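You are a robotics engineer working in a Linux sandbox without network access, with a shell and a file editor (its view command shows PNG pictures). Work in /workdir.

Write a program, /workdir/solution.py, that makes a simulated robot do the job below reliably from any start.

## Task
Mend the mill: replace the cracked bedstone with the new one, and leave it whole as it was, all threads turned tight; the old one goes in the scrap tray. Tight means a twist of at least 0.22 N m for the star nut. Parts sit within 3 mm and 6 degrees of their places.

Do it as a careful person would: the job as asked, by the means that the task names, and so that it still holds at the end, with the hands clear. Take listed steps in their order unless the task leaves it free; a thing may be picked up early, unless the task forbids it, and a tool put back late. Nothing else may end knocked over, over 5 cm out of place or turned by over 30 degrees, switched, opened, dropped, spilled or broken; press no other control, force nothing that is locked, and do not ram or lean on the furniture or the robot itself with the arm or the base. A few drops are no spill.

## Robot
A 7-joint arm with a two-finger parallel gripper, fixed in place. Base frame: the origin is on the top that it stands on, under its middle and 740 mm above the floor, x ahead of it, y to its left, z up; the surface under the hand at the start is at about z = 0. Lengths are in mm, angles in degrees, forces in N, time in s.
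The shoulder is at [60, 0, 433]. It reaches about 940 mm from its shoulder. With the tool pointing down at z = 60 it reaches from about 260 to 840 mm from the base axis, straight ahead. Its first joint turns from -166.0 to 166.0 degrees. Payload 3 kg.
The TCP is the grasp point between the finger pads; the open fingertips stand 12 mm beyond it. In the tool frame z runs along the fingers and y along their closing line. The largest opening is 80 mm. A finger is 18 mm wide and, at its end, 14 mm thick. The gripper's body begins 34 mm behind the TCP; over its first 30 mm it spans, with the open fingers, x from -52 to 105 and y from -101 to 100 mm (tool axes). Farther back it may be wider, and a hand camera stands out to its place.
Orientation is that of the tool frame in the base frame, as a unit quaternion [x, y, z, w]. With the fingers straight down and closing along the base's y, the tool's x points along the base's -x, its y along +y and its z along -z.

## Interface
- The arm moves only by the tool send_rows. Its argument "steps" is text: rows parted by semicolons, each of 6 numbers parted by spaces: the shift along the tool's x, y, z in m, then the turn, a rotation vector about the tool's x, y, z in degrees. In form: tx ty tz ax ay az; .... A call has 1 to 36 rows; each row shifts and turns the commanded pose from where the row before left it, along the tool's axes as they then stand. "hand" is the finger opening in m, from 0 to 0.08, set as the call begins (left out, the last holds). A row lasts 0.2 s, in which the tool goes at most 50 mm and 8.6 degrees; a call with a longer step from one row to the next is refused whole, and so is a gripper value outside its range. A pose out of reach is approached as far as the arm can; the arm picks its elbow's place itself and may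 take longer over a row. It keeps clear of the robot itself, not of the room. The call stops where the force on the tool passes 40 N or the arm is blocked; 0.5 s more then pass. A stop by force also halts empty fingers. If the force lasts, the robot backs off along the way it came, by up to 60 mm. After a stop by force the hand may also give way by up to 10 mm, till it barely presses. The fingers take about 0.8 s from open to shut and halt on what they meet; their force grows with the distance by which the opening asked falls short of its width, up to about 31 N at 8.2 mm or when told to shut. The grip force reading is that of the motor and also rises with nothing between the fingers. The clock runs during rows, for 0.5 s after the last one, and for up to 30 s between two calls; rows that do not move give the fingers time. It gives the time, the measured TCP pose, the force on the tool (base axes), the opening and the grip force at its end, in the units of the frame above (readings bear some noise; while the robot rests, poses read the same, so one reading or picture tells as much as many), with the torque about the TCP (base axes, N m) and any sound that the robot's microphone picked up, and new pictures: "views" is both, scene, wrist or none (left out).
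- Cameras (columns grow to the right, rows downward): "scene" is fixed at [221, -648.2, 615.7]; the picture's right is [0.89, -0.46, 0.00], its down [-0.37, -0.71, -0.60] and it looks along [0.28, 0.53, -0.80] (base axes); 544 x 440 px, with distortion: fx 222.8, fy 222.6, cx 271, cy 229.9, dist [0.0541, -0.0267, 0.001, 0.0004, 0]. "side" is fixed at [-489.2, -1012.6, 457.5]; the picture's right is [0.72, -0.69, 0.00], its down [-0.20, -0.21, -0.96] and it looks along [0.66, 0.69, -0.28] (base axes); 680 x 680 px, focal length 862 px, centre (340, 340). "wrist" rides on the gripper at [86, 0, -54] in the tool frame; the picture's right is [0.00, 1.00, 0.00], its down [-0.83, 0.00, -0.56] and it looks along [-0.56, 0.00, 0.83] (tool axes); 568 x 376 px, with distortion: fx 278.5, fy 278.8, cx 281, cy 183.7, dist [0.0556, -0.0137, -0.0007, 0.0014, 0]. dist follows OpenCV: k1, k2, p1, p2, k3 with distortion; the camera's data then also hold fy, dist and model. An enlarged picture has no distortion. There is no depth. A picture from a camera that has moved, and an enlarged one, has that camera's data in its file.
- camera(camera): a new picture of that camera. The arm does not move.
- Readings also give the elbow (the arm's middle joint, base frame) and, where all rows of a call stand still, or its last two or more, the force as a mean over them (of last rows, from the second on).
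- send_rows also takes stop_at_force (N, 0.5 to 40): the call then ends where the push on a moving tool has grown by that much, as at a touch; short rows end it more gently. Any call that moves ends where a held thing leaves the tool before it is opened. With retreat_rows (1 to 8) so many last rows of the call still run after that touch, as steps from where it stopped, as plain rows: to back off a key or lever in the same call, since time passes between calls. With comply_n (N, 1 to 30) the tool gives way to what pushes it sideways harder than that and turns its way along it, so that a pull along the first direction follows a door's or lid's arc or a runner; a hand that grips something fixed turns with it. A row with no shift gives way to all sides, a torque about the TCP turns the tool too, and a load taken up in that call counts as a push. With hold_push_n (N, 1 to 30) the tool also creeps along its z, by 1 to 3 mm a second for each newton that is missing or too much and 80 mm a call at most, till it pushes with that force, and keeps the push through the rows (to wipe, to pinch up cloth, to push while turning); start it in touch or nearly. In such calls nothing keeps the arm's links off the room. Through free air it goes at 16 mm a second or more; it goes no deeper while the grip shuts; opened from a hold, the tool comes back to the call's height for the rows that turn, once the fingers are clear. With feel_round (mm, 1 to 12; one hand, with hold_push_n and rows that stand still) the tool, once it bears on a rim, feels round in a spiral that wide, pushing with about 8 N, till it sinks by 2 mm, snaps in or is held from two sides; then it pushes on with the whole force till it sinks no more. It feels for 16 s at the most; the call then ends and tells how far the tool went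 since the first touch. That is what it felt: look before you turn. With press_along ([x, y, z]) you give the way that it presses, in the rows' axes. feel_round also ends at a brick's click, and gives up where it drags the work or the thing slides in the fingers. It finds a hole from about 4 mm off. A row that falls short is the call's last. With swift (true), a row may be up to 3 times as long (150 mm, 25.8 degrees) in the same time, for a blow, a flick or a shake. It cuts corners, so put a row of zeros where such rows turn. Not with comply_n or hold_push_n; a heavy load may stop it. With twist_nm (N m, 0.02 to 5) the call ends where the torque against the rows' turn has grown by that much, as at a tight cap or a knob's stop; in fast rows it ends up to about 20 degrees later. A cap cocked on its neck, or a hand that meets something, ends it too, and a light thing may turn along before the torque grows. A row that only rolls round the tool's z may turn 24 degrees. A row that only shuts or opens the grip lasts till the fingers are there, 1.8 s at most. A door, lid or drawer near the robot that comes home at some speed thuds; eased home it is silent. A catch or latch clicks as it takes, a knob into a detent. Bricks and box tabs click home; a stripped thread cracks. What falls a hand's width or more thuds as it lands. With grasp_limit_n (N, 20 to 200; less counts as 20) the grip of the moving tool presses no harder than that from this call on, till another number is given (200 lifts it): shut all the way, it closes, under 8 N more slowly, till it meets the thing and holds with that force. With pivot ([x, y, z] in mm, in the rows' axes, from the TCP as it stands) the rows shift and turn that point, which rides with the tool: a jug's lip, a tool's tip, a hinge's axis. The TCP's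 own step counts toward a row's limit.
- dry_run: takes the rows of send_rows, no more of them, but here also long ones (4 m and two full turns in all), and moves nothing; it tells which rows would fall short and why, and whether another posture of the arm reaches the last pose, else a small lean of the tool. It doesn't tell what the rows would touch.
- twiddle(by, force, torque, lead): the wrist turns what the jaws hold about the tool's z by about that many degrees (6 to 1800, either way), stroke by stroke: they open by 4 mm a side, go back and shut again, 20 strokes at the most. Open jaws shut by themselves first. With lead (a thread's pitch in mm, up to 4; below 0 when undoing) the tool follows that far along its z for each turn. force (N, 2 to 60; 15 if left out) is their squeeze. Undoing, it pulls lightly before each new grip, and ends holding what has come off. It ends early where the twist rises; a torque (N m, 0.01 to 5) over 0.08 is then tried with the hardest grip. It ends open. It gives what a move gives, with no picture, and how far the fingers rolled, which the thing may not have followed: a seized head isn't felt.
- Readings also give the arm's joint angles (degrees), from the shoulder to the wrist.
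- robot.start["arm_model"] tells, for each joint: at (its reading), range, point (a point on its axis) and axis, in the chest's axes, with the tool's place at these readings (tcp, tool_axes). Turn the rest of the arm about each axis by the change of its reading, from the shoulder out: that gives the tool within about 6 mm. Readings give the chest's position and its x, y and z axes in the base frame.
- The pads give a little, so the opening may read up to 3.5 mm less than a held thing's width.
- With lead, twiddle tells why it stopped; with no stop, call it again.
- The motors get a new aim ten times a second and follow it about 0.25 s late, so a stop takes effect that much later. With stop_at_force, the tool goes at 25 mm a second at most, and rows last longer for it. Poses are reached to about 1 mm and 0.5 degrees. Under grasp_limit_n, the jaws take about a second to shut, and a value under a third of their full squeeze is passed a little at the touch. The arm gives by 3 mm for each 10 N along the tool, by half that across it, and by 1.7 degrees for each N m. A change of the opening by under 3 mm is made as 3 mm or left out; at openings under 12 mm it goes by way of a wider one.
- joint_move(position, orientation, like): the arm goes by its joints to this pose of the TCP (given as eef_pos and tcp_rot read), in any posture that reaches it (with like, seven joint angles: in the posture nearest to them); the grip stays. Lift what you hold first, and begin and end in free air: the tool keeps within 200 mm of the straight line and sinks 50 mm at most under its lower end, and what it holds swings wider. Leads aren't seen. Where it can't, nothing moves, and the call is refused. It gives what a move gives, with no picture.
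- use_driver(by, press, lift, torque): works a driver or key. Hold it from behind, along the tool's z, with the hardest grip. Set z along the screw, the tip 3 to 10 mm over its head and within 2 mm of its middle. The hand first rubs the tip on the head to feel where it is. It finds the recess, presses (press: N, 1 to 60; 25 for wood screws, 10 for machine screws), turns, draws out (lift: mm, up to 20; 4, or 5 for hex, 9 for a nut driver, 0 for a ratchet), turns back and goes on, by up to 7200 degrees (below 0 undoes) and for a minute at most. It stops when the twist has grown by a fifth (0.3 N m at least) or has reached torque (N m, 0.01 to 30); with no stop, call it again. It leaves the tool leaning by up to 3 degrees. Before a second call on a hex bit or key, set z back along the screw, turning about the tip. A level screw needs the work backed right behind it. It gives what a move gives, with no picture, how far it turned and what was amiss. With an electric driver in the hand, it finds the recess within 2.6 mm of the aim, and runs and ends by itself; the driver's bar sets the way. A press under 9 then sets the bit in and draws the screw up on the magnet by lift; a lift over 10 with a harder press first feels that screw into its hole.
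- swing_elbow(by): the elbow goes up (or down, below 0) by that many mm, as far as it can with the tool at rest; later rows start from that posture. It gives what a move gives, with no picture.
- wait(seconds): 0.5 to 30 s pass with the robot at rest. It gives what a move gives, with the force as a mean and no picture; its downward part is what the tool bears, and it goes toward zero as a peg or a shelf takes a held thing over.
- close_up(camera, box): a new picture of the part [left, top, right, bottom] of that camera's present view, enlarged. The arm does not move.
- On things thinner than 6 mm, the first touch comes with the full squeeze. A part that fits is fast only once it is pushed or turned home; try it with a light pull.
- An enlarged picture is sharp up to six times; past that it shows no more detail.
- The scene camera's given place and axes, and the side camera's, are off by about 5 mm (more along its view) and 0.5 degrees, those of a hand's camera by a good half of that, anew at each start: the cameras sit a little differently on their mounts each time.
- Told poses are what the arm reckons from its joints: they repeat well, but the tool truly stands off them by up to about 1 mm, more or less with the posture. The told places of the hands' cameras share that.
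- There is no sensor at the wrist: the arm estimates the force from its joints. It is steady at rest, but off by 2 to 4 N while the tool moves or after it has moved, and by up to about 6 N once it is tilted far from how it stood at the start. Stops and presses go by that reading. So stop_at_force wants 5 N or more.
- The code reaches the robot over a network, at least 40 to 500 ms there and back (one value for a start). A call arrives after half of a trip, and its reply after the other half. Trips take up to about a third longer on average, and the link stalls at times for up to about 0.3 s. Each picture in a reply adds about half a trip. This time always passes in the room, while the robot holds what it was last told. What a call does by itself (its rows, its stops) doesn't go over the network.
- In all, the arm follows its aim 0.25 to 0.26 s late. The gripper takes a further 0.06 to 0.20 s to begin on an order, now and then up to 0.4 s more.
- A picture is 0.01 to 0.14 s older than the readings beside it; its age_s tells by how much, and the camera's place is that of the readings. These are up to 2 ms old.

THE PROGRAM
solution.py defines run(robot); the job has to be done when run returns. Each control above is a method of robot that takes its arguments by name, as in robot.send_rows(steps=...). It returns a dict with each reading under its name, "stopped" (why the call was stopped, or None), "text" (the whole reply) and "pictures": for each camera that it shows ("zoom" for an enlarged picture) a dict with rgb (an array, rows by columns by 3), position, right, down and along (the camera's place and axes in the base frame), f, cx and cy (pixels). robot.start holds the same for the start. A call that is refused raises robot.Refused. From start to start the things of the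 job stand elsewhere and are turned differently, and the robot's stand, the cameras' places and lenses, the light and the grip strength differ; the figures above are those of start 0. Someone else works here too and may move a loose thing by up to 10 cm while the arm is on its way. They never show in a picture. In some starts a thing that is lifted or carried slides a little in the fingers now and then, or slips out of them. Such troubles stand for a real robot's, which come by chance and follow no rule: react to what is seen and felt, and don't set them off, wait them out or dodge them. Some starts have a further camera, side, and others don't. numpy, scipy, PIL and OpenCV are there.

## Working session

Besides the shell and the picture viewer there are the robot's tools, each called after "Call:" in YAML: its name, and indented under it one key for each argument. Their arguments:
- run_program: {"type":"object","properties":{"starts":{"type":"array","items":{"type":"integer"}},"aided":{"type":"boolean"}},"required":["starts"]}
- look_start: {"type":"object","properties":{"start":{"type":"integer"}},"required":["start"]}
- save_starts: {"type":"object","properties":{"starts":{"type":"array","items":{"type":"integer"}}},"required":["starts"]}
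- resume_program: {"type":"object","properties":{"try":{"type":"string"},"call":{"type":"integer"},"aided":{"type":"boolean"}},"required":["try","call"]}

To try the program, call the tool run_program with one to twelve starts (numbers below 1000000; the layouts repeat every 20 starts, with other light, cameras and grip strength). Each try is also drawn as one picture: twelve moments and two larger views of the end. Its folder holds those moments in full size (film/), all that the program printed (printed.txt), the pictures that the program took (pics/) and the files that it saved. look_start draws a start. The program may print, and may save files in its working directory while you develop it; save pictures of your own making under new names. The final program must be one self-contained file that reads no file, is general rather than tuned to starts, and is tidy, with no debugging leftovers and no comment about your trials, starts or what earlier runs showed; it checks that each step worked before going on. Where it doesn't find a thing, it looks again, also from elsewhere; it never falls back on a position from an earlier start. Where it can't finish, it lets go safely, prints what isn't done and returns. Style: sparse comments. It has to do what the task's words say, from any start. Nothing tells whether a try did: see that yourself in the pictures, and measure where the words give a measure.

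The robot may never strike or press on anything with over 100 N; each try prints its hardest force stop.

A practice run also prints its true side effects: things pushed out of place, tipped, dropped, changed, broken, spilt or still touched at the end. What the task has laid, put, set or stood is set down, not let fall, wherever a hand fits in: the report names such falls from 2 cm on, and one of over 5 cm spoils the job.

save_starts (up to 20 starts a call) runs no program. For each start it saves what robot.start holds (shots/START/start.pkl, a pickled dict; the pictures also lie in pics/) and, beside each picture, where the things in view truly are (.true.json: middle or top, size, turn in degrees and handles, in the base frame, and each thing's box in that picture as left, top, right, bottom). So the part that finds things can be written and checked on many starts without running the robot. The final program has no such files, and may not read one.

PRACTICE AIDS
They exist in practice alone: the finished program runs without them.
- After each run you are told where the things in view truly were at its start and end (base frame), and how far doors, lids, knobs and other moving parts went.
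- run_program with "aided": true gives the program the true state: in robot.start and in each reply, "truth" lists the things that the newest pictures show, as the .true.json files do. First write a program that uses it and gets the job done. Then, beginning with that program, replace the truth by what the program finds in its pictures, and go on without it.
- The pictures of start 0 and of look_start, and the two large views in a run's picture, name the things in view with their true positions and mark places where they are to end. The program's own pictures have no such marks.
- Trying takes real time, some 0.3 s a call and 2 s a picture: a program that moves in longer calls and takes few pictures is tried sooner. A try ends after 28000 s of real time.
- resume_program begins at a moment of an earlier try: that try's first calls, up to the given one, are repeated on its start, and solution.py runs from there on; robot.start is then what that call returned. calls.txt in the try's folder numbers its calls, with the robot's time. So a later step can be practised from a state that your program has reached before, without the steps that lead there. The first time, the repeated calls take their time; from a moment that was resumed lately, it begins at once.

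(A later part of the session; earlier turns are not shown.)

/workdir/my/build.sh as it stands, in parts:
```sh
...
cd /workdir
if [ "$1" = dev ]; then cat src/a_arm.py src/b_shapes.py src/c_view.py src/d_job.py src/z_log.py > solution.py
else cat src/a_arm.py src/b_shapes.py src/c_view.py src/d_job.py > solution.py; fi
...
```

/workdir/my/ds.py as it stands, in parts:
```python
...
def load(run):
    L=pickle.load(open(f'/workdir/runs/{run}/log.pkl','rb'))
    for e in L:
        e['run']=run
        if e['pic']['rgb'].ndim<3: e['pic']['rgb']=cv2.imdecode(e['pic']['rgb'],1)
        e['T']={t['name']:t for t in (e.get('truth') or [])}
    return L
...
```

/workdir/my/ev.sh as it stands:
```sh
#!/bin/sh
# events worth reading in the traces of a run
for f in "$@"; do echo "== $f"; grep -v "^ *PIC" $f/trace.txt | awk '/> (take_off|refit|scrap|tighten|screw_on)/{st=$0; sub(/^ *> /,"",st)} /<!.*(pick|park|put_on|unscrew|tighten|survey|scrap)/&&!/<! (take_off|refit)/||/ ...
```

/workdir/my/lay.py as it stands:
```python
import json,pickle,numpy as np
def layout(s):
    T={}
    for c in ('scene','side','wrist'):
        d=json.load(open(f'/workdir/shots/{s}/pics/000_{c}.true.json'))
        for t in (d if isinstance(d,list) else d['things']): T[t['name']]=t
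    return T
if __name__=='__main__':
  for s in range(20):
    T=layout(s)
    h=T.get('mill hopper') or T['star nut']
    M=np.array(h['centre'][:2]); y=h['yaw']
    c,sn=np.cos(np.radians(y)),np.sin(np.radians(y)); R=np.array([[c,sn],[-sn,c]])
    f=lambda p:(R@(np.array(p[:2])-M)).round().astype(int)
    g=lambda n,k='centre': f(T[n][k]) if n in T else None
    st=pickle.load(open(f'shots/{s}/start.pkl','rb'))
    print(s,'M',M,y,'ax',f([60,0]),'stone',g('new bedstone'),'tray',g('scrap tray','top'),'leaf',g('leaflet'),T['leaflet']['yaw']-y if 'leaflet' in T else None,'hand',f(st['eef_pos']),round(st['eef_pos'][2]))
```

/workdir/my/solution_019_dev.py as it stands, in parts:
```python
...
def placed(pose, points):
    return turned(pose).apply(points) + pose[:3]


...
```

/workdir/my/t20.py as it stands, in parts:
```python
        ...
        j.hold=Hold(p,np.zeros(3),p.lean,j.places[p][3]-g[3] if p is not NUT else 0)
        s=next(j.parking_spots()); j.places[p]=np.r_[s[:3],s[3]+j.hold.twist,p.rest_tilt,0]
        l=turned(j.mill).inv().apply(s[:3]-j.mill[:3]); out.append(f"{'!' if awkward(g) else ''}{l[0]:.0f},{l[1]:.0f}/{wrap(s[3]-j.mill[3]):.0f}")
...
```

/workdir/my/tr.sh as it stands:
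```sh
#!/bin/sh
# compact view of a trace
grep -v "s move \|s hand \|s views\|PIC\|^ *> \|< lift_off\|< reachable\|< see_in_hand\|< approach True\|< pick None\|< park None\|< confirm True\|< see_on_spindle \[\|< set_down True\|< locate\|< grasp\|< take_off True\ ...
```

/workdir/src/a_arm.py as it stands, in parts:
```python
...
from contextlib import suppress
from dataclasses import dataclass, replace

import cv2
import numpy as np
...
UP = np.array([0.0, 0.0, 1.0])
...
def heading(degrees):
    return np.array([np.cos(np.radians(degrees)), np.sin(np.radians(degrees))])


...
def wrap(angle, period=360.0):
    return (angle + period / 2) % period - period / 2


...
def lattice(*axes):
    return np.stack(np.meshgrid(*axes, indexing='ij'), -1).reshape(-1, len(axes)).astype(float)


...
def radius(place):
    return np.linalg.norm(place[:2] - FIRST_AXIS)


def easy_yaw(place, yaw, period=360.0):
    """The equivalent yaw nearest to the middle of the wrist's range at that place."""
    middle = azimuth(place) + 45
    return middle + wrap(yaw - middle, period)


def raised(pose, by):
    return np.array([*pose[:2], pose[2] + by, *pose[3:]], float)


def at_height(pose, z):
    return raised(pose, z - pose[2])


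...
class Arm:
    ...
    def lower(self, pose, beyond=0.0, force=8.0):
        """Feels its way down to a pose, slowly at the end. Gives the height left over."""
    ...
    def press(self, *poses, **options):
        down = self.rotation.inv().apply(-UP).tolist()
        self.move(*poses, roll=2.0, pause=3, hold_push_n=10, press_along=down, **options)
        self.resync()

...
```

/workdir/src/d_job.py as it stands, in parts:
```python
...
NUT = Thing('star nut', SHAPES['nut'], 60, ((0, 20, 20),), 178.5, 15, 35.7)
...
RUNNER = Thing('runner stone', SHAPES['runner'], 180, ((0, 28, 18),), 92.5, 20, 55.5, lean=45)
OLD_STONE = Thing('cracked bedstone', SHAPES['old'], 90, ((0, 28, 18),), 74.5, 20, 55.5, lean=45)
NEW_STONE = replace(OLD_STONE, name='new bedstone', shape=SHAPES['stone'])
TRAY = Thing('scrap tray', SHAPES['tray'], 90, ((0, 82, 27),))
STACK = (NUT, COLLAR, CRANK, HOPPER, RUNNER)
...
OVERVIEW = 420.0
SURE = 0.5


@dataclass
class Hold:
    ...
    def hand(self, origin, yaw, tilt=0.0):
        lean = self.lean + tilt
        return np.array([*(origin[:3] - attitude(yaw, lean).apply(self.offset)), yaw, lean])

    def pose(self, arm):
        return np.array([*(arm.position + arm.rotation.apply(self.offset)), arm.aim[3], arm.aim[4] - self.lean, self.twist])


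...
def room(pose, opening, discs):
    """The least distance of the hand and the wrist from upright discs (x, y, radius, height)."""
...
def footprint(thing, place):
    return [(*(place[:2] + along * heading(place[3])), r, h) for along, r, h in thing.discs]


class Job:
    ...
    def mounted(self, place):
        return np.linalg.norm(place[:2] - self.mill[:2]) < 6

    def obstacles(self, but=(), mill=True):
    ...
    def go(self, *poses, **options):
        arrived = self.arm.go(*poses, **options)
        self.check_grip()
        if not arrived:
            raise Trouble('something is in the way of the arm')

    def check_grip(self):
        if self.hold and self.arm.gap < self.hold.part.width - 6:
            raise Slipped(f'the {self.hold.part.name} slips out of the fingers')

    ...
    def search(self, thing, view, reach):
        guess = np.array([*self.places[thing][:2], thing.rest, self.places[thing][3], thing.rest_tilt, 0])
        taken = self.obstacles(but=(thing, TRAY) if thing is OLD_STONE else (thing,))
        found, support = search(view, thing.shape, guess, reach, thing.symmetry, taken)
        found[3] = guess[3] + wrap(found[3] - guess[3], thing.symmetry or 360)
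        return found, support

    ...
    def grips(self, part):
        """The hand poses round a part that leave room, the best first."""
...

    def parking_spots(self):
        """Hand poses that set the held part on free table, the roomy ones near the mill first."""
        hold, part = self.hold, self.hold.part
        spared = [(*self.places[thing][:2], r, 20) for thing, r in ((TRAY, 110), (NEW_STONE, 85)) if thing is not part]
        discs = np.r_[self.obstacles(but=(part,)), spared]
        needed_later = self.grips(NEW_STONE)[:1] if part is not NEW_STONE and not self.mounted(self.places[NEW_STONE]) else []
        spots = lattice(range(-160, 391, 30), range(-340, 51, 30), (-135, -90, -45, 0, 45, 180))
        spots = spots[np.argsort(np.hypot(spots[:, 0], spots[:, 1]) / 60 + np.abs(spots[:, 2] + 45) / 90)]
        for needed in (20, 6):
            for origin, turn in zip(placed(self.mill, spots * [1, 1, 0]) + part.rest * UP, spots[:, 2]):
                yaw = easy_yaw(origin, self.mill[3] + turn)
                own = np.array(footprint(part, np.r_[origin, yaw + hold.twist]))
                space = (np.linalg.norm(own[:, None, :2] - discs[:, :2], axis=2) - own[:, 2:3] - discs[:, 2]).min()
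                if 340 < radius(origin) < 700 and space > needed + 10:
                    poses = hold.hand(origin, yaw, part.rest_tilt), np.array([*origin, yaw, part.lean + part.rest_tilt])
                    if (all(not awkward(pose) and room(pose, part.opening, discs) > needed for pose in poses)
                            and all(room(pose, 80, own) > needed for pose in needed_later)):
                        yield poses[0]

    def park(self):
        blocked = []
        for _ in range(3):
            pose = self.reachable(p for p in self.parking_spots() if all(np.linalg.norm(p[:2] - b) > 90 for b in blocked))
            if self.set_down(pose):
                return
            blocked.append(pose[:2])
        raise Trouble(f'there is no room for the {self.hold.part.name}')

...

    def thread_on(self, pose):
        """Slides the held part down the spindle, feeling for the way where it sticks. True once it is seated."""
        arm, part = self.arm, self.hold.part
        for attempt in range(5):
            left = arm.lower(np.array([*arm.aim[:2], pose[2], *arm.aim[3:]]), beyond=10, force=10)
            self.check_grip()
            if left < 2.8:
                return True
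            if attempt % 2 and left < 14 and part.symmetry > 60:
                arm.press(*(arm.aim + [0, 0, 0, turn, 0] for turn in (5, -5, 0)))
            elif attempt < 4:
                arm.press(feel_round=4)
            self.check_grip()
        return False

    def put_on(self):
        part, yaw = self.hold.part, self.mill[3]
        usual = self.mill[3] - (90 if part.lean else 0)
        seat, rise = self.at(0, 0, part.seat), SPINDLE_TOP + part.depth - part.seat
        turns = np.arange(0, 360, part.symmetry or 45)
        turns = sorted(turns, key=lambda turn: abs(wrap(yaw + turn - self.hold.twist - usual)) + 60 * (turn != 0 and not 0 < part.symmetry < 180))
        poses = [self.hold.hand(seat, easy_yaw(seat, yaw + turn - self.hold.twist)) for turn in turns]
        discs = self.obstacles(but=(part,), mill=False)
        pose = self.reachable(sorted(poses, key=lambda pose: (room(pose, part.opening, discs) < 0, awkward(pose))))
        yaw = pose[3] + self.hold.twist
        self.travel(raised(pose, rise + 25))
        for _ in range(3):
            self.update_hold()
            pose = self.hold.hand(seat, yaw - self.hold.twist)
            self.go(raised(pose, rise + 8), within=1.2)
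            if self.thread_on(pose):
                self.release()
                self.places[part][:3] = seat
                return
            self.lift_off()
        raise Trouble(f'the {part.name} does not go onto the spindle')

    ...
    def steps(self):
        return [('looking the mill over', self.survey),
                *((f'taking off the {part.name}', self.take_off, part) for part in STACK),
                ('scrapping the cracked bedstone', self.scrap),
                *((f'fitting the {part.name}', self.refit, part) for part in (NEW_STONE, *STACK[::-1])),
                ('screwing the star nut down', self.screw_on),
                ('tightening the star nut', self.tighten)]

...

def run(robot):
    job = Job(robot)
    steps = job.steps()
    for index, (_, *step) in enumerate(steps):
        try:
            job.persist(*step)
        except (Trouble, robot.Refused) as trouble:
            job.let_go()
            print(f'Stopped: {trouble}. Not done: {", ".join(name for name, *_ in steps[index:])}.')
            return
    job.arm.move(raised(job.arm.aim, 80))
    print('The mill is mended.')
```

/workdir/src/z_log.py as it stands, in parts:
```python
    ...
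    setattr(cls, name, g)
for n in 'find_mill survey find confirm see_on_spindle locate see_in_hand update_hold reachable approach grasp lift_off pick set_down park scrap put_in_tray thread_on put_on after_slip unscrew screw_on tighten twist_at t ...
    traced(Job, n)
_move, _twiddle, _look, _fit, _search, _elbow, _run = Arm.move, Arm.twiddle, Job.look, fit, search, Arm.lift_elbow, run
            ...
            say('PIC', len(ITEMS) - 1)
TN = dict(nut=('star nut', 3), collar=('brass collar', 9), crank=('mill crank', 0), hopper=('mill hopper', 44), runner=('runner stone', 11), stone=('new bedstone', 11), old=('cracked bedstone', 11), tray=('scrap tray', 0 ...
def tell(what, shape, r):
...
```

```bash
cd /workdir && my/tr.sh runs/022_start138/trace.txt | tail -120 | cut -c1-160 | head -130
```

```text
358s step,stop_at_force [430.3,-205.9,74.2,-130.4,45.0] e [0.6,0.2,0.0] F [-1.0,0.8,2.3] gap 55.1 TOUCH
360s pause,hand [430.3,-205.9,74.2,-130.4,45.0] e [0.6,0.2,0.0] F [-0.9,0.6,1.5] gap 79.1 
362s step [430.3,-205.9,225.0,-130.4,45.0] e [-0.7,0.7,-0.8] F [-0.6,0.3,0.0] gap 79.1 
FIT stone [429.6,-207.1,73.9,-44.7,0.0,0.0] support 0.61 ERR [-0.4,-0.1,-1.1] yaw -0.7 true tilt 0
FIT runner [393.7,-483.3,20.0,44.7,0.0,0.0] support 0.87 ERR [-0.3,0.7,-0.0] yaw -0.3 true tilt 0
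379s pause,hand [393.7,-483.3,20.0,-44.9,45.0] e [0.1,0.5,-0.2] F [-0.9,-0.4,-0.2] gap 55.6 
FIT runner [393.8,-483.1,20.4,-44.9,2.6,89.5] support 0.91 ERR [-0.5,0.3,0.4] yaw -0.3 true tilt 0
382s step [393.7,-483.3,80.0,-44.9,45.0] e [0.1,0.4,-0.4] F [0.3,-1.9,-3.8] gap 55.6 
FIT runner [429.4,-205.4,212.6,-134.4,3.0,89.8] support 0.90 ERR [0.8,1.0,-0.3] yaw 0.3 true tilt 0
< update_hold None Hold([-0.1,0.0,-0.4],45.0,89.8)
396s step,stop_at_force [430.1,-206.2,92.0,-134.6,45.0] e [0.5,0.6,0.0] F [-1.2,-1.1,0.9] gap 55.6 TOUCH
397s pause,hand [430.1,-206.2,92.0,-134.6,45.0] e [0.5,0.6,-0.1] F [-0.9,-1.0,0.9] gap 79.7 
399s step [430.1,-206.2,225.0,-134.6,45.0] e [0.1,0.2,0.0] F [-2.3,-1.2,-1.4] gap 79.7 
FIT runner [429.5,-206.5,90.7,-45.1,0.0,0.0] support 0.67 ERR [-0.5,-0.5,-2.3] yaw -0.1 true tilt 0
FIT hopper [287.9,-462.9,86.0,-89.9,0.0,0.0] support 0.82 ERR [-0.1,0.1,0.0] yaw 5.1 true tilt 0
414s pause,hand [287.9,-462.9,86.0,-89.9,0.0] e [0.1,0.9,0.1] F [-2.3,0.0,-0.5] gap 53.2 
FIT hopper [287.9,-463.0,83.5,-89.9,-0.3,-0.0] support 0.73 ERR [-0.1,-0.2,-2.5] yaw 5.1 true tilt 0
418s step [287.9,-462.9,146.0,-89.9,0.0] e [-0.4,1.1,-0.3] F [-0.1,-0.7,-3.3] gap 53.2 
FIT hopper [429.8,-206.6,276.6,-44.9,-0.3,-0.0] support 0.70 ERR [0.0,-0.8,-2.4] yaw 5.1 true tilt 0
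< update_hold None Hold([-0.9,0.0,0.2],0.0,-0.0)
431s step,stop_at_force [429.2,-205.8,135.9,-44.9,0.0] e [0.5,0.4,0.0] F [-1.8,2.2,-1.0] gap 53.2 TOUCH
432s pause,hand [429.2,-205.8,135.9,-44.9,0.0] e [0.5,0.4,0.0] F [-1.5,2.3,-1.5] gap 77.2 
434s step [429.2,-205.8,225.0,-44.9,0.0] e [-0.4,0.0,0.3] F [0.2,-1.4,-1.8] gap 77.2 
FIT hopper [430.3,-206.1,135.6,-44.9,0.0,0.0] support 0.82 ERR [0.3,-0.1,-0.4] yaw 5.1 true tilt 0
FIT crank [223.4,-314.5,54.3,-90.2,35.0,0.0] support 0.66 ERR [0.3,0.3,-0.0] yaw -0.2 true tilt 35
448s pause,hand [223.4,-314.5,54.3,-90.2,35.0] e [-0.1,1.0,-0.3] F [-1.7,-0.2,-0.1] gap 22.7 
FIT crank [223.2,-313.9,54.3,-90.2,34.7,-0.4] support 0.75 ERR [-0.1,0.8,0.1] yaw -0.6 true tilt 35
452s step [223.4,-314.5,114.3,-90.2,35.0] e [-0.4,1.2,0.4] F [-0.4,-3.1,-1.7] gap 22.7 
FIT crank [430.5,-206.8,255.1,-44.9,8.3,0.2] support 0.75 ERR [-0.1,0.1,-0.1] yaw 0.3 true tilt 9
< update_hold None Hold([-2.5,0.0,0.2],-8.6,0.2)
466s step,stop_at_force [428.1,-204.7,147.9,-45.0,-8.6] e [0.3,0.6,0.0] F [-2.6,-0.4,-0.8] gap 22.7 TOUCH
467s pause,hand [428.1,-204.7,147.9,-45.0,-8.6] e [0.2,0.6,-0.1] F [-2.3,-0.3,-1.3] gap 46.7 
469s step [428.1,-204.7,225.0,-45.0,-8.6] e [0.4,0.7,0.0] F [-0.4,-0.2,-2.0] gap 46.7 
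FIT crank [429.5,-205.8,149.4,-45.8,0.0,0.0] support 0.56 ERR [-0.8,-0.3,1.4] yaw -0.8 true tilt 1
FIT collar [349.9,-397.9,14.5,-89.9,0.0,0.0] support 0.87 ERR [-0.1,1.1,1.5] yaw 2.1 true tilt 0
484s pause,hand [349.9,-397.9,14.5,-89.9,0.0] e [0.5,0.2,0.6] F [-2.9,0.8,-1.9] gap 28.9 
FIT collar [350.1,-397.2,14.7,-89.9,0.3,-0.0] support 0.92 ERR [0.1,1.8,1.7] yaw 2.1 true tilt 0
487s step [349.9,-397.9,74.5,-89.9,0.0] e [-0.1,0.6,-0.1] F [-1.1,0.2,-2.7] gap 28.9 
FIT collar [429.3,-205.5,207.9,-44.9,-0.4,-0.0] support 0.76 ERR [-0.7,0.5,1.9] yaw 2.1 true tilt 0
< update_hold None Hold([-0.2,0.0,0.6],0.0,-0.0)
497s step,stop_at_force [429.7,-206.3,161.7,-44.9,0.0] e [0.1,0.5,0.0] F [-1.6,-1.0,-1.0] gap 28.9 TOUCH
498s pause,hand [429.7,-206.3,161.7,-44.9,0.0] e [0.1,0.5,-0.1] F [-1.3,-1.0,-1.4] gap 52.9 
500s step [429.7,-206.3,225.0,-44.9,0.0] e [-0.1,0.5,0.2] F [-2.5,-1.0,-1.6] gap 52.9 
FIT collar [430.1,-206.0,160.8,-44.9,0.0,0.0] support 0.68 ERR [0.1,0.0,0.8] yaw 1.1 true tilt 1
FIT nut [291.6,-335.1,15.0,-88.6,0.0,0.0] support 0.72 ERR [-0.4,0.9,2.0] yaw 0.4 true tilt 0
514s pause,hand [291.6,-335.1,15.0,-28.6,0.0] e [0.4,0.5,-0.6] F [-1.5,0.3,0.1] gap 35.4 
FIT nut [291.3,-334.3,15.0,-28.6,0.7,0.2] support 0.65 ERR [-0.8,0.7,2.0] yaw 0.6 true tilt 0
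517s step [291.6,-335.1,75.0,-28.6,0.0] e [0.2,0.7,-0.1] F [-2.1,-1.7,-1.3] gap 35.4 
<! put_on Slipped('the star nut slips out of the fingers')
<! refit Slipped('the star nut slips out of the fingers')
520s pause,hand [291.3,-334.2,145.8,-28.8,-0.2] e [0.1,-0.1,-0.1] F [-1.8,-1.0,-1.2] gap 59.9 
520s step [291.3,-334.2,145.8,-28.8,-0.2] e [0.1,-0.1,-0.1] F [-1.8,-1.0,-1.3] gap 59.9 
SEARCH nut [293.1,-335.6,15.0,-28.0,0.0,0.0] support 0.71 ERR [0.1,-0.6,2.0] yaw 1.0 true tilt 0
< find None [293.1,-335.6,15.0,-28.0,0.0,0.0]
< after_slip None 
FIT nut [292.5,-334.9,15.0,-28.7,0.0,0.0] support 0.72 ERR [-0.5,0.1,2.0] yaw 0.3 true tilt 0
537s pause,hand [292.5,-334.9,15.0,-28.7,0.0] e [0.2,-0.0,-0.1] F [-1.3,-0.6,-0.6] gap 35.6 
FIT nut [292.1,-334.5,14.8,-28.7,0.3,1.1] support 0.64 ERR [-1.0,0.5,1.8] yaw 1.3 true tilt 0
540s step [292.5,-334.9,75.0,-28.7,0.0] e [-0.1,0.5,-0.1] F [-2.3,-1.8,-1.6] gap 35.6 
<! put_on Slipped('the star nut slips out of the fingers')
<! refit Slipped('the star nut slips out of the fingers')
544s pause,hand [402.6,-239.7,225.2,-41.5,0.3] e [-0.1,0.0,-0.1] F [-1.2,-1.0,-1.2] gap 59.7 
545s step [402.6,-239.7,225.2,-41.5,0.3] e [-0.1,0.0,-0.1] F [-1.1,-0.9,-1.1] gap 59.7 
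SEARCH nut [358.1,-320.3,15.0,-40.4,0.0,0.0] support 0.52 ERR [0.1,0.7,2.0] yaw -2.4 true tilt 180
< find None [358.1,-320.3,15.0,-40.4,0.0,0.0]
< after_slip None 
FIT nut [361.2,-319.7,15.0,-37.5,0.0,0.0] support 0.56 ERR [3.2,1.3,2.0] yaw 0.5 true tilt 180
563s pause,hand [361.2,-319.7,15.0,-157.5,12.0] e [0.8,-0.5,-0.1] F [-2.5,-0.2,0.7] gap 35.1 
FIT nut [364.7,-319.4,17.9,-157.5,11.0,-0.9] support 0.46 ERR [7.2,2.8,5.0] yaw 0.6 true tilt 180
566s step [361.2,-319.7,75.0,-157.5,12.0] e [0.8,0.4,-0.1] F [-2.1,0.6,-2.2] gap 35.1 
<! put_on Slipped('the star nut slips out of the fingers')
<! refit Slipped('the star nut slips out of the fingers')
569s pause,hand [361.3,-319.6,171.6,-157.5,12.0] e [0.1,-0.1,0.1] F [-1.9,0.1,-1.3] gap 59.7 
570s step [361.3,-319.6,171.6,-157.5,12.0] e [0.1,-0.1,0.0] F [-1.9,0.0,-1.2] gap 59.7 
SEARCH nut [409.6,-312.7,15.0,-138.5,0.0,0.0] support 0.48 
SEARCH nut [408.7,-313.5,15.0,-137.2,0.0,0.0] support 0.62 
< find None [408.7,-313.5,15.0,-137.2,0.0,0.0]
< after_slip None 
FIT nut [407.5,-315.9,15.0,-137.1,0.0,0.0] support 0.52 
593s pause,hand [407.5,-315.9,15.0,42.9,0.0] e [0.5,-0.3,0.4] F [-0.6,0.4,-1.7] gap 35.4 
FIT nut [401.5,-321.8,21.3,42.9,-2.0,-2.9] support 0.47 ERR [-9.4,-7.7,8.3] yaw -2.9 true tilt 180
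596s step [407.5,-315.9,75.0,42.9,0.0] e [-0.2,0.6,0.0] F [-2.1,0.1,-1.6] gap 35.4 
FIT nut [424.5,-201.1,211.5,-44.9,5.6,-2.8] support 0.46 ERR [-7.7,8.1,6.5] yaw -2.6 true tilt 180
< update_hold None Hold([7.5,0.0,-4.3],-5.6,0.0)
604s stop_at_force [435.4,-212.0,184.8,-44.9,-5.6] e [0.6,-0.2,0.0] F [-2.1,-0.1,-1.0] gap 35.4 TOUCH
605s stop_at_force [435.4,-212.0,184.8,-44.9,-5.6] e [0.3,-0.1,0.0] F [-2.0,-1.1,-0.6] gap 35.4 TOUCH
622s roll,pause,hold_push_n,press_along,feel_round [435.4,-212.0,184.8,-44.9,-5.6] e [0.4,1.0,-0.3] F [-3.6,-1.7,7.6] gap 35.1 
624s step,stop_at_force [435.8,-211.0,183.4,-46.2,-5.7] e [0.0,-0.1,0.0] F [-0.9,-1.1,-1.3] gap 35.4 TOUCH
641s roll,pause,hold_push_n,press_along,feel_round [435.8,-211.0,183.4,-46.2,-5.7] e [1.8,-0.8,-0.4] F [-0.3,1.9,7.8] gap 35.4 
644s step,stop_at_force [437.6,-211.8,183.0,-46.0,-6.0] e [-0.9,0.3,0.0] F [-1.5,0.0,0.4] gap 35.4 TOUCH
661s roll,pause,hold_push_n,press_along,feel_round [437.6,-211.8,183.0,-46.0,-6.0] e [-0.6,0.9,0.0] F [-3.3,0.8,6.5] gap 35.4 
663s step,stop_at_force [437.0,-210.9,183.3,-45.8,-5.9] e [0.7,0.0,0.0] F [-0.5,-0.3,-1.3] gap 35.4 TOUCH
680s roll,pause,hold_push_n,press_along,feel_round [437.0,-210.9,183.3,-45.8,-5.9] e [0.9,-1.1,-0.2] F [-3.3,-1.3,6.7] gap 35.4 
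683s step,stop_at_force [437.9,-212.0,183.0,-44.6,-6.0] e [0.1,-0.2,0.0] F [-3.1,-0.6,-0.6] gap 35.4 TOUCH
< thread_on False 
685s step [437.9,-212.0,243.0,-44.6,-6.0] e [-1.0,-0.1,-0.3] F [-2.3,0.3,-1.6] gap 35.4 
FIT nut [428.8,-204.1,247.9,-44.6,9.0,-1.2] support 0.49 ERR [-11.5,11.3,6.9] yaw -0.8 true tilt 179
< update_hold None Hold([11.0,0.0,-6.4],-15.0,0.0)
688s stop_at_force [438.5,-215.1,184.8,-44.9,-15.0] e [0.6,0.2,0.0] F [-1.8,2.2,-1.2] gap 35.4 TOUCH
690s step,stop_at_force [438.5,-215.1,184.4,-44.9,-15.0] e [0.2,0.1,0.0] F [-1.9,1.1,-1.7] gap 35.4 TOUCH
700s roll,pause,hold_push_n,press_along,feel_round [446.4,-215.9,170.3,-45.1,-13.9] e [0.0,0.0,0.0] F [-2.1,-0.1,-0.6] gap 35.4 stopped in row 3: it sank and be
702s step,stop_at_force [446.4,-215.9,170.2,-45.1,-13.9] e [0.2,0.1,0.0] F [-2.9,-0.1,1.3] gap 35.4 TOUCH
703s pause,hand [446.4,-215.9,170.2,-45.1,-13.9] e [0.2,0.1,0.0] F [-2.0,-0.3,-1.3] gap 59.4 
704s step [446.4,-215.9,225.0,-45.1,-13.9] e [-0.1,0.3,-0.7] F [-1.3,0.7,-2.3] gap 59.4 
FIT nut [429.4,-206.8,176.4,-53.4,0.0,0.0] support 0.15 ERR [-25.6,14.2,13.4] yaw -9.4 true tilt 160
FIT nut [430.2,-206.4,164.6,-56.9,0.0,0.0] support 0.23 ERR [-24.8,14.6,1.6] yaw -12.9 true tilt 160
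< see_on_spindle None 
SEARCH nut [562.9,-325.7,15.0,13.3,0.0,0.0] support 0.38 ERR [107.9,-104.7,-148.0] yaw -2.7 true tilt 160
SEARCH nut [514.4,-186.3,15.0,-29.3,0.0,0.0] support 0.36 ERR [59.4,34.7,-148.0] yaw 14.7 true tilt 160
SEARCH nut [512.8,-112.0,15.0,0.4,0.0,0.0] support 0.40 ERR [57.8,109.0,-148.0] yaw -15.6 true tilt 160
SEARCH nut [550.9,-196.0,15.0,-62.9,0.0,0.0] support 0.30 ERR [95.9,25.0,-148.0] yaw -18.9 true tilt 160
SEARCH nut [679.4,-160.2,15.0,-4.7,0.0,0.0] support 0.22 ERR [224.4,60.8,-148.0] yaw -20.7 true tilt 160
SEARCH nut [584.1,-335.5,15.0,-35.1,0.0,0.0] support 0.32 ERR [129.1,-114.5,-148.0] yaw 8.9 true tilt 160
SEARCH nut [670.8,-177.8,15.0,-19.5,0.0,0.0] support 0.31 ERR [215.8,43.2,-148.0] yaw 24.5 true tilt 160
SEARCH nut [477.1,-266.7,15.0,13.8,0.0,0.0] support 0.38 ERR [22.1,-45.7,-148.0] yaw -2.2 true tilt 160
<! find Trouble('the star nut is nowhere to be seen')
<! locate Trouble('the star nut is nowhere to be seen')
<! refit Trouble('the star nut is nowhere to be seen')
747s pause,hand [448.9,-569.9,340.0,-10.7,20.0] e [0.6,-0.2,0.2] F [-1.5,0.2,-2.7] gap 79.4 
< let_go None 
```

```bash
cd /workdir && python - <<'E'
import glob,re
for f in sorted(glob.glob('runs/0[12][2679]_*/trace.txt')):
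    L=open(f).read().split('\n')
    for i,l in enumerate(L):
        if '> after_slip' in l:
            prev=[x.strip() for x in L[max(0,i-14):i] if re.match(r'\s*\d+s ',x)][-1]
            why=[x.strip() for x in L[max(0,i-6):i] if '<!' in x][0]
            nxt=[x.strip() for x in L[i:i+40] if 'SEARCH' in x or 'FIT' in x]
            nxt=[x for x in nxt if 'ERR' in x][:1]
            m=re.search(r'\[.*?\]',prev).group(0)
            print(f[5:17],re.sub(r"Slipped.'the | slips.*",'',why[3:]),m,'|',re.sub(r' ERR.*true',' ',nxt[0]) if nxt else None)
E
```

```text
017_start12/ put_on runner stone [410.5,-32.9,225.0,-89.9,44.7] | SEARCH runner [398.5,-41.4,20.0,354.3,0.0,0.0] support 0.83  tilt 0
019_start104 put_on star nut [440.0,-132.3,204.1,16.0,-0.3] | SEARCH nut [329.1,-223.4,13.0,25.3,0.0,0.0] support 0.71  tilt 0
019_start107 set_down collar [494.7,-16.8,224.9,-19.6,0.4] | SEARCH collar [510.5,-20.1,13.0,-19.6,0.0,0.0] support 0.90  tilt 180
019_start107 set_down runner stone [680.8,-191.2,108.2,45.1,45.2] | SEARCH runner [682.4,-190.7,20.0,128.9,0.0,0.0] support 0.78  tilt 0
019_start109 lift_off hopper [449.7,108.4,206.7,0.5,-0.1] | FIT hopper [450.1,108.0,135.6,0.5,0.0,0.0] support 0.82  tilt 0
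019_start109 put_on runner stone [610.4,-36.7,226.3,-0.9,45.0] | SEARCH runner [625.4,-56.6,20.0,97.4,0.0,0.0] support 0.75  tilt 0
019_start115 set_down collar [515.8,-12.8,224.4,-31.8,0.4] | None
022_start123 lift_off cracked bedstone [399.6,259.1,142.7,-75.3,44.9] | FIT old [399.9,258.0,73.5,0.5,0.0,0.0] support 0.65  tilt 0
022_start124 lift_off new bedstone [598.9,-83.6,80.8,-60.0,44.9] | SEARCH stone [591.4,-76.5,20.0,31.7,0.0,0.0] support 0.88  tilt 0
022_start124 put_on hopper [704.7,-250.1,268.6,-89.8,0.0] | SEARCH hopper [710.6,-253.5,86.0,-89.8,0.0,0.0] support 0.90  tilt 0
022_start137 set_down star nut [336.2,-224.9,226.1,-76.8,0.1] | SEARCH nut [343.1,-217.6,15.0,-66.2,0.0,0.0] support 0.69  tilt 0
022_start137 lift_off runner stone [428.9,-64.4,158.4,-120.3,45.0] | FIT runner [429.1,-65.2,91.6,-47.5,0.0,0.0] support 0.69  tilt 0
022_start137 lift_off new bedstone [540.9,-491.6,31.9,-180.0,45.2] | SEARCH stone [541.7,-498.1,20.0,92.7,0.0,0.0] support 0.87  tilt 0
022_start138 put_on star nut [291.3,-334.2,145.8,-28.8,-0.2] | SEARCH nut [293.1,-335.6,15.0,-28.0,0.0,0.0] support 0.71  tilt 0
022_start138 put_on star nut [402.6,-239.7,225.2,-41.5,0.3] | SEARCH nut [358.1,-320.3,15.0,-40.4,0.0,0.0] support 0.52  tilt 180
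022_start138 put_on star nut [361.3,-319.6,171.6,-157.5,12.0] | FIT nut [401.5,-321.8,21.3,42.9,-2.0,-2.9] support 0.47  tilt 180
```

```bash
cd /workdir && my/ev.sh runs/019_* runs/022_* | grep "==\|feel_round\|hold_push" | sed 's/roll,pause,hold_push_n,press_along,//; s/ e \[.*gap/ gap/' | cut -c1-140 | grep -v "^==" | head -60; grep -A14 "> thread_on" runs/022_start134/trace.txt | tail -16 | cut -c1-190
```

```text
refit star nut: 582s feel_round [499.6,157.5,176.7,-0.1,-0.3] gap 35.5 j3 21.1 stopped in row 3: it sank and b
refit runner stone: 397s feel_round [450.1,57.5,92.2,-74.3,45.2] gap 55.5 j3 126.1 stopped in row 3: it sank and 
refit runner stone: 406s feel_round [449.6,159.5,96.6,240.3,44.5] gap 55.2 sw 62 stopped in row 3: it sank and be
refit new bedstone: 383s feel_round [449.4,57.5,81.1,-89.9,46.2] gap 55.0 sw 7 stopped in row 3: it sank and bear
refit star nut: 546s feel_round [501.3,157.9,182.0,0.1,0.0] gap 35.5 sw 6 
refit star nut: 584s feel_round [352.2,107.7,176.5,-0.2,0.1] gap 35.9 sw 1 stopped in row 3: the force on the t
refit star nut: 586s feel_round [500.7,-278.0,182.4,-45.1,0.0] gap 35.5 sw 3 
refit star nut: 605s feel_round [500.1,-277.9,182.3,-45.0,-1.1] gap 35.5 sw 2 
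refit star nut: 624s feel_round [500.1,-278.0,182.2,-45.5,-1.2] gap 35.5 sw 2 
refit star nut: 632s feel_round [499.8,-278.3,182.2,-43.3,-1.2] gap 35.5 sw 2 stopped in row 3: it sank and b
refit star nut: 658s feel_round [500.7,-278.1,185.6,-45.1,-1.5] gap 35.5 sw 1 
refit runner stone: 604s feel_round [429.4,-64.4,91.2,-117.6,45.3] gap 55.4 sw 16 stopped in row 3: it sank and b
refit star nut: 622s feel_round [435.4,-212.0,184.8,-44.9,-5.6] gap 35.1 sw 4 
refit star nut: 641s feel_round [435.8,-211.0,183.4,-46.2,-5.7] gap 35.4 sw 4 
refit star nut: 661s feel_round [437.6,-211.8,183.0,-46.0,-6.0] gap 35.4 sw 4 
refit star nut: 680s feel_round [437.0,-210.9,183.3,-45.8,-5.9] gap 35.4 sw 4 
refit star nut: 700s feel_round [446.4,-215.9,170.3,-45.1,-13.9] gap 35.4 sw 4 stopped in row 3: it sank an
--
    > thread_on [351.0,108.1,178.8,-0.1,0.0]
      581s stop_at_force [351.0,108.1,184.8,-0.1,0.0] e [0.3,0.4,-0.1] F [1.6,-0.9,0.2] Tz 0.0 gap 35.4 sw 4 
      582s step,stop_at_force [351.0,108.1,182.4,-0.1,0.0] e [-0.0,-0.1,0.0] F [2.4,-1.2,2.4] Tz 0.03 gap 35.4 sw 3 stopped in row 4: the force on the tool changed by as much a
      584s roll,pause,hold_push_n,press_along,feel_round [352.2,107.7,176.5,-0.2,0.1] e [0.0,0.0,0.0] F [-1.6,0.3,5.1] Tz 0.1 gap 35.9 sw 1 stopped in row 3: the force on the tool passed its
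      586s step,stop_at_force [352.2,107.7,176.5,-0.2,0.1] e [0.0,0.1,0.0] F [-1.8,-0.5,5.9] Tz 0.06 gap 35.9 sw 1 stopped in row 3: the force on the tool changed by as much a
    < thread_on True 
    587s pause,hand [352.2,107.7,176.5,-0.2,0.1] e [0.0,0.1,0.0] F [0.7,-0.6,1.6] Tz 0.08 gap 59.9 sw 1 
  < put_on None 
  588s step [352.2,107.7,225.0,-0.2,0.1] e [0.2,-0.1,-0.8] F [1.9,-0.5,-1.2] Tz -0.08 gap 59.9 sw 14 
  > locate star nut
    > see_on_spindle star nut
      589s move [350.8,108.1,225.0,-0.1,0.0] e [0.5,0.5,-0.3] F [2.3,-0.2,1.5] Tz -0.06 gap 59.9 sw 14 
      590s views [350.8,108.1,225.0,-0.1,0.0] e [0.5,0.5,-0.3] F [2.3,-0.2,1.5] Tz -0.05 gap 59.9 sw 14 
      PIC 50
      FIT nut [349.7,108.2,178.9,-0.5,0.0,0.0] support 0.71 ERR [-0.3,0.2,2.9] yaw -0.5 true tilt 0
```

```bash
cd /workdir && cp -r src my/src_022 && python - <<'E'
p='src/d_job.py'; s=open(p).read()
old=s[s.index('    def parking_spots(self):'):s.index('    def park(self):')]
new='''    def parking_spots(self, hold):
        """Hand poses that set a held part on free table, the roomy ones near the mill first."""
        part = hold.part
        spared = [(*self.places[thing][:2], r, 20) for thing, r in ((TRAY, 110), (NEW_STONE, 85)) if thing is not part]
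        later = self.grips(NEW_STONE)[:1] if part is not NEW_STONE and not self.mounted(self.places[NEW_STONE]) else []
        if part is not RUNNER and self.mounted(self.places[RUNNER]) and self.mounted(self.places[OLD_STONE]):
            later += islice(self.parking_spots(Hold(RUNNER, np.zeros(3), RUNNER.lean, 0.0)), 1)
        discs = np.r_[self.obstacles(but=(part,)), spared + [(*pose[:2], 45, 20) for pose in later]]
        spots = lattice(range(-160, 391, 30), range(-370, 81, 30), range(-180, 180, 45))
        spots = spots[np.argsort(np.hypot(spots[:, 0], spots[:, 1]) / 60 + np.abs(wrap(spots[:, 2] + 45)) / 60)]
        origins = placed(self.mill, spots * [1, 1, 0]) + part.rest * UP
        for needed, choosy in ((20, True), (6, True), (3, False)):
            for origin, turn in zip(origins, spots[:, 2]):
                yaw = easy_yaw(origin, self.mill[3] + turn)
                own = np.array(footprint(part, np.r_[origin, yaw + hold.twist]))
                space = (np.linalg.norm(own[:, None, :2] - discs[:, :2], axis=2) - own[:, 2:3] - discs[:, 2]).min()
                if not (340 < radius(origin) < (700 if choosy else 760) and space > needed + 10):
                    continue
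                poses = hold.hand(origin, yaw, part.rest_tilt), np.array([*origin, yaw, part.lean + part.rest_tilt])
                if choosy and (any(map(awkward, poses)) or any(room(pose, 80, own) < needed for pose in later)):
                    continue
                if all(room(pose, part.opening, discs) > needed for pose in poses):
                    yield poses[0]

'''
s=s.replace(old,new)
s=s.replace("for p in self.parking_spots() if all(","for p in self.parking_spots(self.hold) if all(")
old=s[s.index('    def thread_on(self, pose):'):s.index('    def put_on(self):')]
new='''    def pass_tip(self, pose):
        """Taps the held part on the spindle's tip, in rings round a pose, till the tip enters its hole."""
        arm, highest = self.arm, 0.0
        for distance, angle in TAPS:
            aim = pose + [*(distance * heading(pose[3] + angle)), 0, 0, 0]
            if highest:
                self.go(raised(arm.aim, 3.5), at_height(aim, arm.aim[2] + 3.5))
            left = arm.lower(aim)
            self.check_grip()
            if left < max(2, highest - 2.5):
                return True
            highest = max(highest, left)
        return False

    def slide_home(self, pose):
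        """Slides the held part down the spindle, feeling for the way where it sticks. True once it is seated."""
        arm, part = self.arm, self.hold.part
        for attempt in range(5):
            left = arm.lower(np.array([*arm.aim[:2], pose[2], *arm.aim[3:]]), beyond=10, force=10)
            self.check_grip()
            if left < 2.8 or part is NUT:
                return True
            if attempt % 2 and left < 14 and part.symmetry > 60:
                arm.press(*(arm.aim + [0, 0, 0, turn, 0] for turn in (5, -5, 0)))
            elif attempt < 4:
                arm.press(feel_round=4)
            self.check_grip()
        return False

'''
s=s.replace(old,new)
s=s.replace("            if self.thread_on(pose):","            if self.pass_tip(raised(pose, rise - 4.5)) and self.slide_home(pose):")
s=s.replace("SURE = 0.5\n","SURE = 0.5\nTAPS = [(0, 0), *((1.3, a) for a in (0, 180, 60, 240, 120, 300)), (0, 0), *((2.5, a) for a in range(0, 360, 36))]\n")
open(p,'w').write(s)
p='src/a_arm.py'; s=open(p).read()
s=s.replace("from dataclasses import dataclass, replace\n","from dataclasses import dataclass, replace\nfrom itertools import islice\n")
open(p,'w').write(s)
p='src/z_log.py'; s=open(p).read()
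s=s.replace("put_in_tray thread_on put_on","put_in_tray pass_tip slide_home put_on").replace("nut=('star nut', 3), collar=('brass collar', 9)","nut=('star nut', 5), collar=('brass collar', 10.5)")
s=s.replace("def run(robot):\n    try: _run(robot)","""THINGS = {t.name: t for t in (*STACK, OLD_STONE, NEW_STONE, TRAY)}
SNAPS = []; _persist = Job.persist
def persist(self, step, *a):
    index = [s[1:] for s in self.steps()].index((step, *a))
    SNAPS.append(dict(index=index, clock=self.arm.reply['clock'], mount=self.mount.copy(), mill=self.mill, clutter=list(self.clutter), nut_home=self.nut_home,
                      places={t.name: p.copy() for t, p in self.places.items()}, aim=self.arm.aim.copy(), owed=self.arm.owed))
    pickle.dump(SNAPS, open('snaps.pkl', 'wb'))
    return _persist(self, step, *a)
Job.persist = persist
def restore(robot, run, index):
    s = [s for s in pickle.load(open(f'/workdir/runs/{run}/snaps.pkl', 'rb')) if s['index'] == index][0]
    job = Job(robot); job.mount[:] = s['mount']; job.mill = s['mill']; job.clutter = s['clutter']; job.nut_home = s['nut_home']
    job.places = {THINGS[n]: p for n, p in s['places'].items()}
    job.arm.aim, job.arm.owed = s['aim'], s['owed']
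    return job
def run(robot):
    try: _run(robot)""")
open(p,'w').write(s)
E
cat my/build.sh; my/build.sh && sed -i 's/j.parking_spots()/j.parking_spots(j.hold)/' my/t20.py && python my/t20.py; head -5 runs/022_start132/calls.txt; ls runs/022_start132
```

```text
#!/bin/sh
cd /workdir
if [ "$1" = dev ]; then cat src/a_arm.py src/b_shapes.py src/c_view.py src/d_job.py src/z_log.py > solution.py
else cat src/a_arm.py src/b_shapes.py src/c_view.py src/d_job.py > solution.py; fi
python -m py_compile solution.py && wc -l solution.py; python -m pyflakes solution.py 2>/dev/null | head
1152 solution.py
[[ 498. -402.  223.]
 [ 562. -349.  223.]
 [ 490. -409.  223.]
 [ 548. -348.  223.]
 [ 484. -417.  223.]
 [ 534. -350.  223.]]
0 140,-250/-45 230,-190/-45 110,-340/-45 320,-160/-45 -40,-250/-45 stone -75 45.0 False old -90 1.5s
1 -160,50/-45 50,-220/-45 140,-250/-45 -130,-310/-45 -40,-160/-45 stone -75 45.0 False old -90 1.5s
2 -160,50/-45 -10,-220/-45 80,-280/-45 -10,-340/-45 -130,-160/-45 stone -90 45.0 False old -90 1.5s
3 -160,50/-45 20,-250/-45 230,-190/-45 140,-310/-45 80,-130/-45 stone 0 45.0 False old -75 1.3s
4 20,-280/-45 -70,-310/-45 110,-310/-45 -160,-340/-45 -70,-190/-45 stone -75 45.0 False old -90 1.7s
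5 -160,-10/0 -130,-100/0 -160,-160/-45 -100,-310/-45 -10,-160/-45 stone -75 45.0 False old -90 1.8s
6 -160,50/-45 -160,-40/0 -10,-310/-45 -160,-310/-45 -70,-160/-45 stone -75 45.0 False old -90 1.6s
7 -40,-190/-45 -10,-250/-45 -100,-250/-45 140,-310/-45 80,-130/-45 stone 0 45.0 False old -90 1.3s
8 -160,50/-45 80,-220/-45 -100,-280/-45 140,-310/-45 -10,-160/-45 stone -75 45.0 False old -90 1.3s
9 50,-250/-45 -40,-280/-45 140,-280/-45 -130,-340/-45 -40,-160/-45 stone -75 45.0 False old -90 1.2s
10 -160,50/-45 50,-220/-45 140,-250/-45 -130,-310/-45 -40,-160/-45 stone -90 45.0 False old -90 1.3s
11 80,-250/-45 170,-190/-45 260,-190/-45 50,-340/-45 80,-130/-45 stone -45 45.0 False old -75 1.1s
12 200,-220/-45 -70,-250/-45 20,-310/-45 -160,-340/-45 -100,-160/-135 stone -75 45.0 False old -90 1.8s
13 290,-160/-45 170,-310/-45 350,80/-45 380,-70/-45 20,-280/-90 stone -75 45.0 False old -90 1.4s
14 110,-280/-45 -10,-310/-45 200,-310/-45 350,-280/-45 50,-190/-90 stone -60 45.0 False old -90 1.2s
15 140,-190/-45 20,-280/-45 230,-190/-45 170,-280/-45 140,80/0 stone -75 45.0 False old -90 1.7s
16 -160,50/-45 -130,-100/0 -160,-160/-45 -100,-310/-45 170,-190/-45 stone -75 45.0 False old -90 1.7s
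17 80,-250/-45 170,-190/-45 20,-310/-45 260,-220/-45 80,-130/-45 stone -165 0.0 False old -75 1.1s
18 50,-190/-45 140,-190/-45 80,-280/-45 230,-190/-45 -70,-160/-45 stone 15 45.0 False old -90 1.1s
19 80,-190/-45 170,-190/-45 110,-280/-45 260,-220/-45 -40,-160/-45 stone 15 45.0 False old -90 1.0s
1 0.8 s send_rows
2 4.1 s send_rows
3 4.2 s dry_run
4 6.9 s send_rows
5 7.7 s send_rows
calls.txt
film
film.png
log.pkl
pics
printed.txt
solution.py
trace.txt
```

```bash
cd /workdir && my/build.sh dev
```

```text
1234 solution.py
```

Call:
run_program:
  starts: [133,139,134,136]
  aided: true

```text
start 133: the program ran to its end; ended at 663 s after 378 calls; force stops 0; side effects: none; picture: runs/023_start133/film.png
truly, at the start (base frame, mm): new bedstone middle [401.0, 296.0, 9.0], turned -160.0 degrees; runner stone middle [171.0, 324.0, 81.0], turned 45.0 degrees; mill hopper middle [171.0, 324.0, 92.0], turned 45.0 degrees; mill crank middle [197.0, 350.0, 132.0], turned 45.0 degrees; brass collar middle [171.0, 324.0, 150.0], turned 45.0 degrees; star nut middle [171.0, 324.0, 164.0], turned 45.0 degrees; scrap tray top [313.0, 467.0, 4.0], turned -108.0 degrees; leaflet middle [50.0, 610.0, 133.0], turned 37.0 degrees; scrap tray middle [313.0, 467.0, 13.0], turned -108.0 degrees
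truly, at the end (base frame, mm): new bedstone middle [171.0, 323.0, 64.0], turned -135.0 degrees; mill hopper middle [171.0, 324.0, 92.0], turned 45.0 degrees; mill crank middle [196.0, 351.0, 131.0], turned 46.0 degrees; brass collar middle [171.0, 324.0, 151.0], turned 56.0 degrees; star nut middle [402.0, 60.0, 10.0], turned -28.0 degrees; cracked bedstone middle [318.0, 464.0, 13.0], turned 99.0 degrees; scrap tray top [313.0, 467.0, 4.0], turned -108.0 degrees; scrap tray middle [313.0, 467.0, 13.0], turned -108.0 degrees
Stopped: no safe pose is within reach. Not done: fitting the star nut, screwing the star nut down, tightening the star nut.

start 139: the program ran to its end; ended at 768 s after 412 calls; force stops 0; side effects: none; picture: runs/023_start139/film.png
truly, at the start (base frame, mm): new bedstone middle [584.0, 113.0, 9.0], turned -90.0 degrees; runner stone middle [450.0, 158.0, 81.0], turned 0.0 degrees; mill hopper middle [450.0, 158.0, 92.0], turned 0.0 degrees; mill crank middle [487.0, 158.0, 132.0], turned 0.0 degrees; brass collar middle [450.0, 158.0, 150.0], turned 0.0 degrees; star nut middle [450.0, 158.0, 164.0], turned 0.0 degrees; scrap tray top [760.0, 138.0, 4.0], turned 0.0 degrees
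truly, at the end (base frame, mm): new bedstone middle [450.0, 158.0, 64.0], turned 180.0 degrees; runner stone middle [450.0, 158.0, 82.0], turned 0.0 degrees; mill hopper middle [450.0, 159.0, 92.0], turned 0.0 degrees; mill crank middle [486.0, 158.0, 132.0], turned -1.0 degrees; brass collar middle [450.0, 158.0, 150.0], turned 2.0 degrees; star nut middle [450.0, 158.0, 164.0], turned -22.0 degrees; cracked bedstone middle [756.0, 141.0, 13.0], turned -45.0 degrees; scrap tray top [760.0, 138.0, 4.0], turned 0.0 degrees; leaflet middle [583.0, 444.0, 133.0], turned -8.0 degrees; peg board middle [160.0, 228.0, 27.0], turned 0.0 degrees; scrap tray middle [760.0, 138.0, 13.0], turned 0.0 degrees
The mill is mended.

start 134: the program ran to its end; ended at 745 s after 422 calls; force stops 0; side effects: none; picture: runs/023_start134/film.png
truly, at the start (base frame, mm): new bedstone middle [591.0, 137.0, 9.0], turned 67.0 degrees; runner stone middle [350.0, 108.0, 81.0], turned 0.0 degrees; mill hopper middle [350.0, 108.0, 92.0], turned 0.0 degrees; mill crank middle [387.0, 108.0, 132.0], turned 0.0 degrees; brass collar middle [350.0, 108.0, 150.0], turned 0.0 degrees; star nut middle [350.0, 108.0, 164.0], turned 0.0 degrees; scrap tray top [585.0, -18.0, 4.0], turned -80.0 degrees; leaflet middle [297.0, 401.0, 133.0], turned -13.0 degrees
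truly, at the end (base frame, mm): new bedstone middle [350.0, 108.0, 64.0], turned -90.0 degrees; runner stone middle [350.0, 107.0, 82.0], turned 0.0 degrees; mill hopper middle [350.0, 109.0, 92.0], turned 0.0 degrees; mill crank middle [386.0, 108.0, 132.0], turned -1.0 degrees; brass collar middle [349.0, 109.0, 150.0], turned 0.0 degrees; star nut middle [350.0, 108.0, 164.0], turned 41.0 degrees; cracked bedstone middle [585.0, -16.0, 13.0], turned 146.0 degrees; scrap tray top [585.0, -18.0, 4.0], turned -80.0 degrees; leaflet middle [297.0, 401.0, 133.0], turned -13.0 degrees; scrap tray middle [585.0, -18.0, 13.0], turned -80.0 degrees; peg board middle [60.0, 178.0, 27.0], turned 0.0 degrees
The mill is mended.

start 136: the program ran to its end; ended at 755 s after 411 calls; force stops 0; side effects: none; picture: runs/023_start136/film.png
truly, at the start (base frame, mm): new bedstone middle [421.0, -404.0, 9.0], turned -120.0 degrees; mill hopper middle [501.0, -277.0, 92.0], turned -45.0 degrees; mill crank middle [526.0, -303.0, 132.0], turned -45.0 degrees; brass collar middle [501.0, -277.0, 150.0], turned -45.0 degrees; star nut middle [501.0, -277.0, 164.0], turned -45.0 degrees; scrap tray top [706.0, -511.0, 4.0], turned -45.0 degrees
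truly, at the end (base frame, mm): new bedstone middle [501.0, -277.0, 64.0], turned -135.0 degrees; runner stone middle [501.0, -277.0, 82.0], turned -45.0 degrees; mill hopper middle [502.0, -276.0, 92.0], turned -45.0 degrees; mill crank middle [525.0, -303.0, 132.0], turned -47.0 degrees; brass collar middle [500.0, -277.0, 150.0], turned -39.0 degrees; star nut middle [501.0, -277.0, 164.0], turned -66.0 degrees; cracked bedstone middle [702.0, -510.0, 13.0], turned -75.0 degrees; scrap tray top [706.0, -511.0, 4.0], turned -45.0 degrees; leaflet middle [677.0, -107.0, 133.0], turned -48.0 degrees; peg board middle [345.0, -23.0, 27.0], turned -45.0 degrees; scrap tray middle [706.0, -511.0, 13.0], turned -45.0 degrees
The mill is mended.
```

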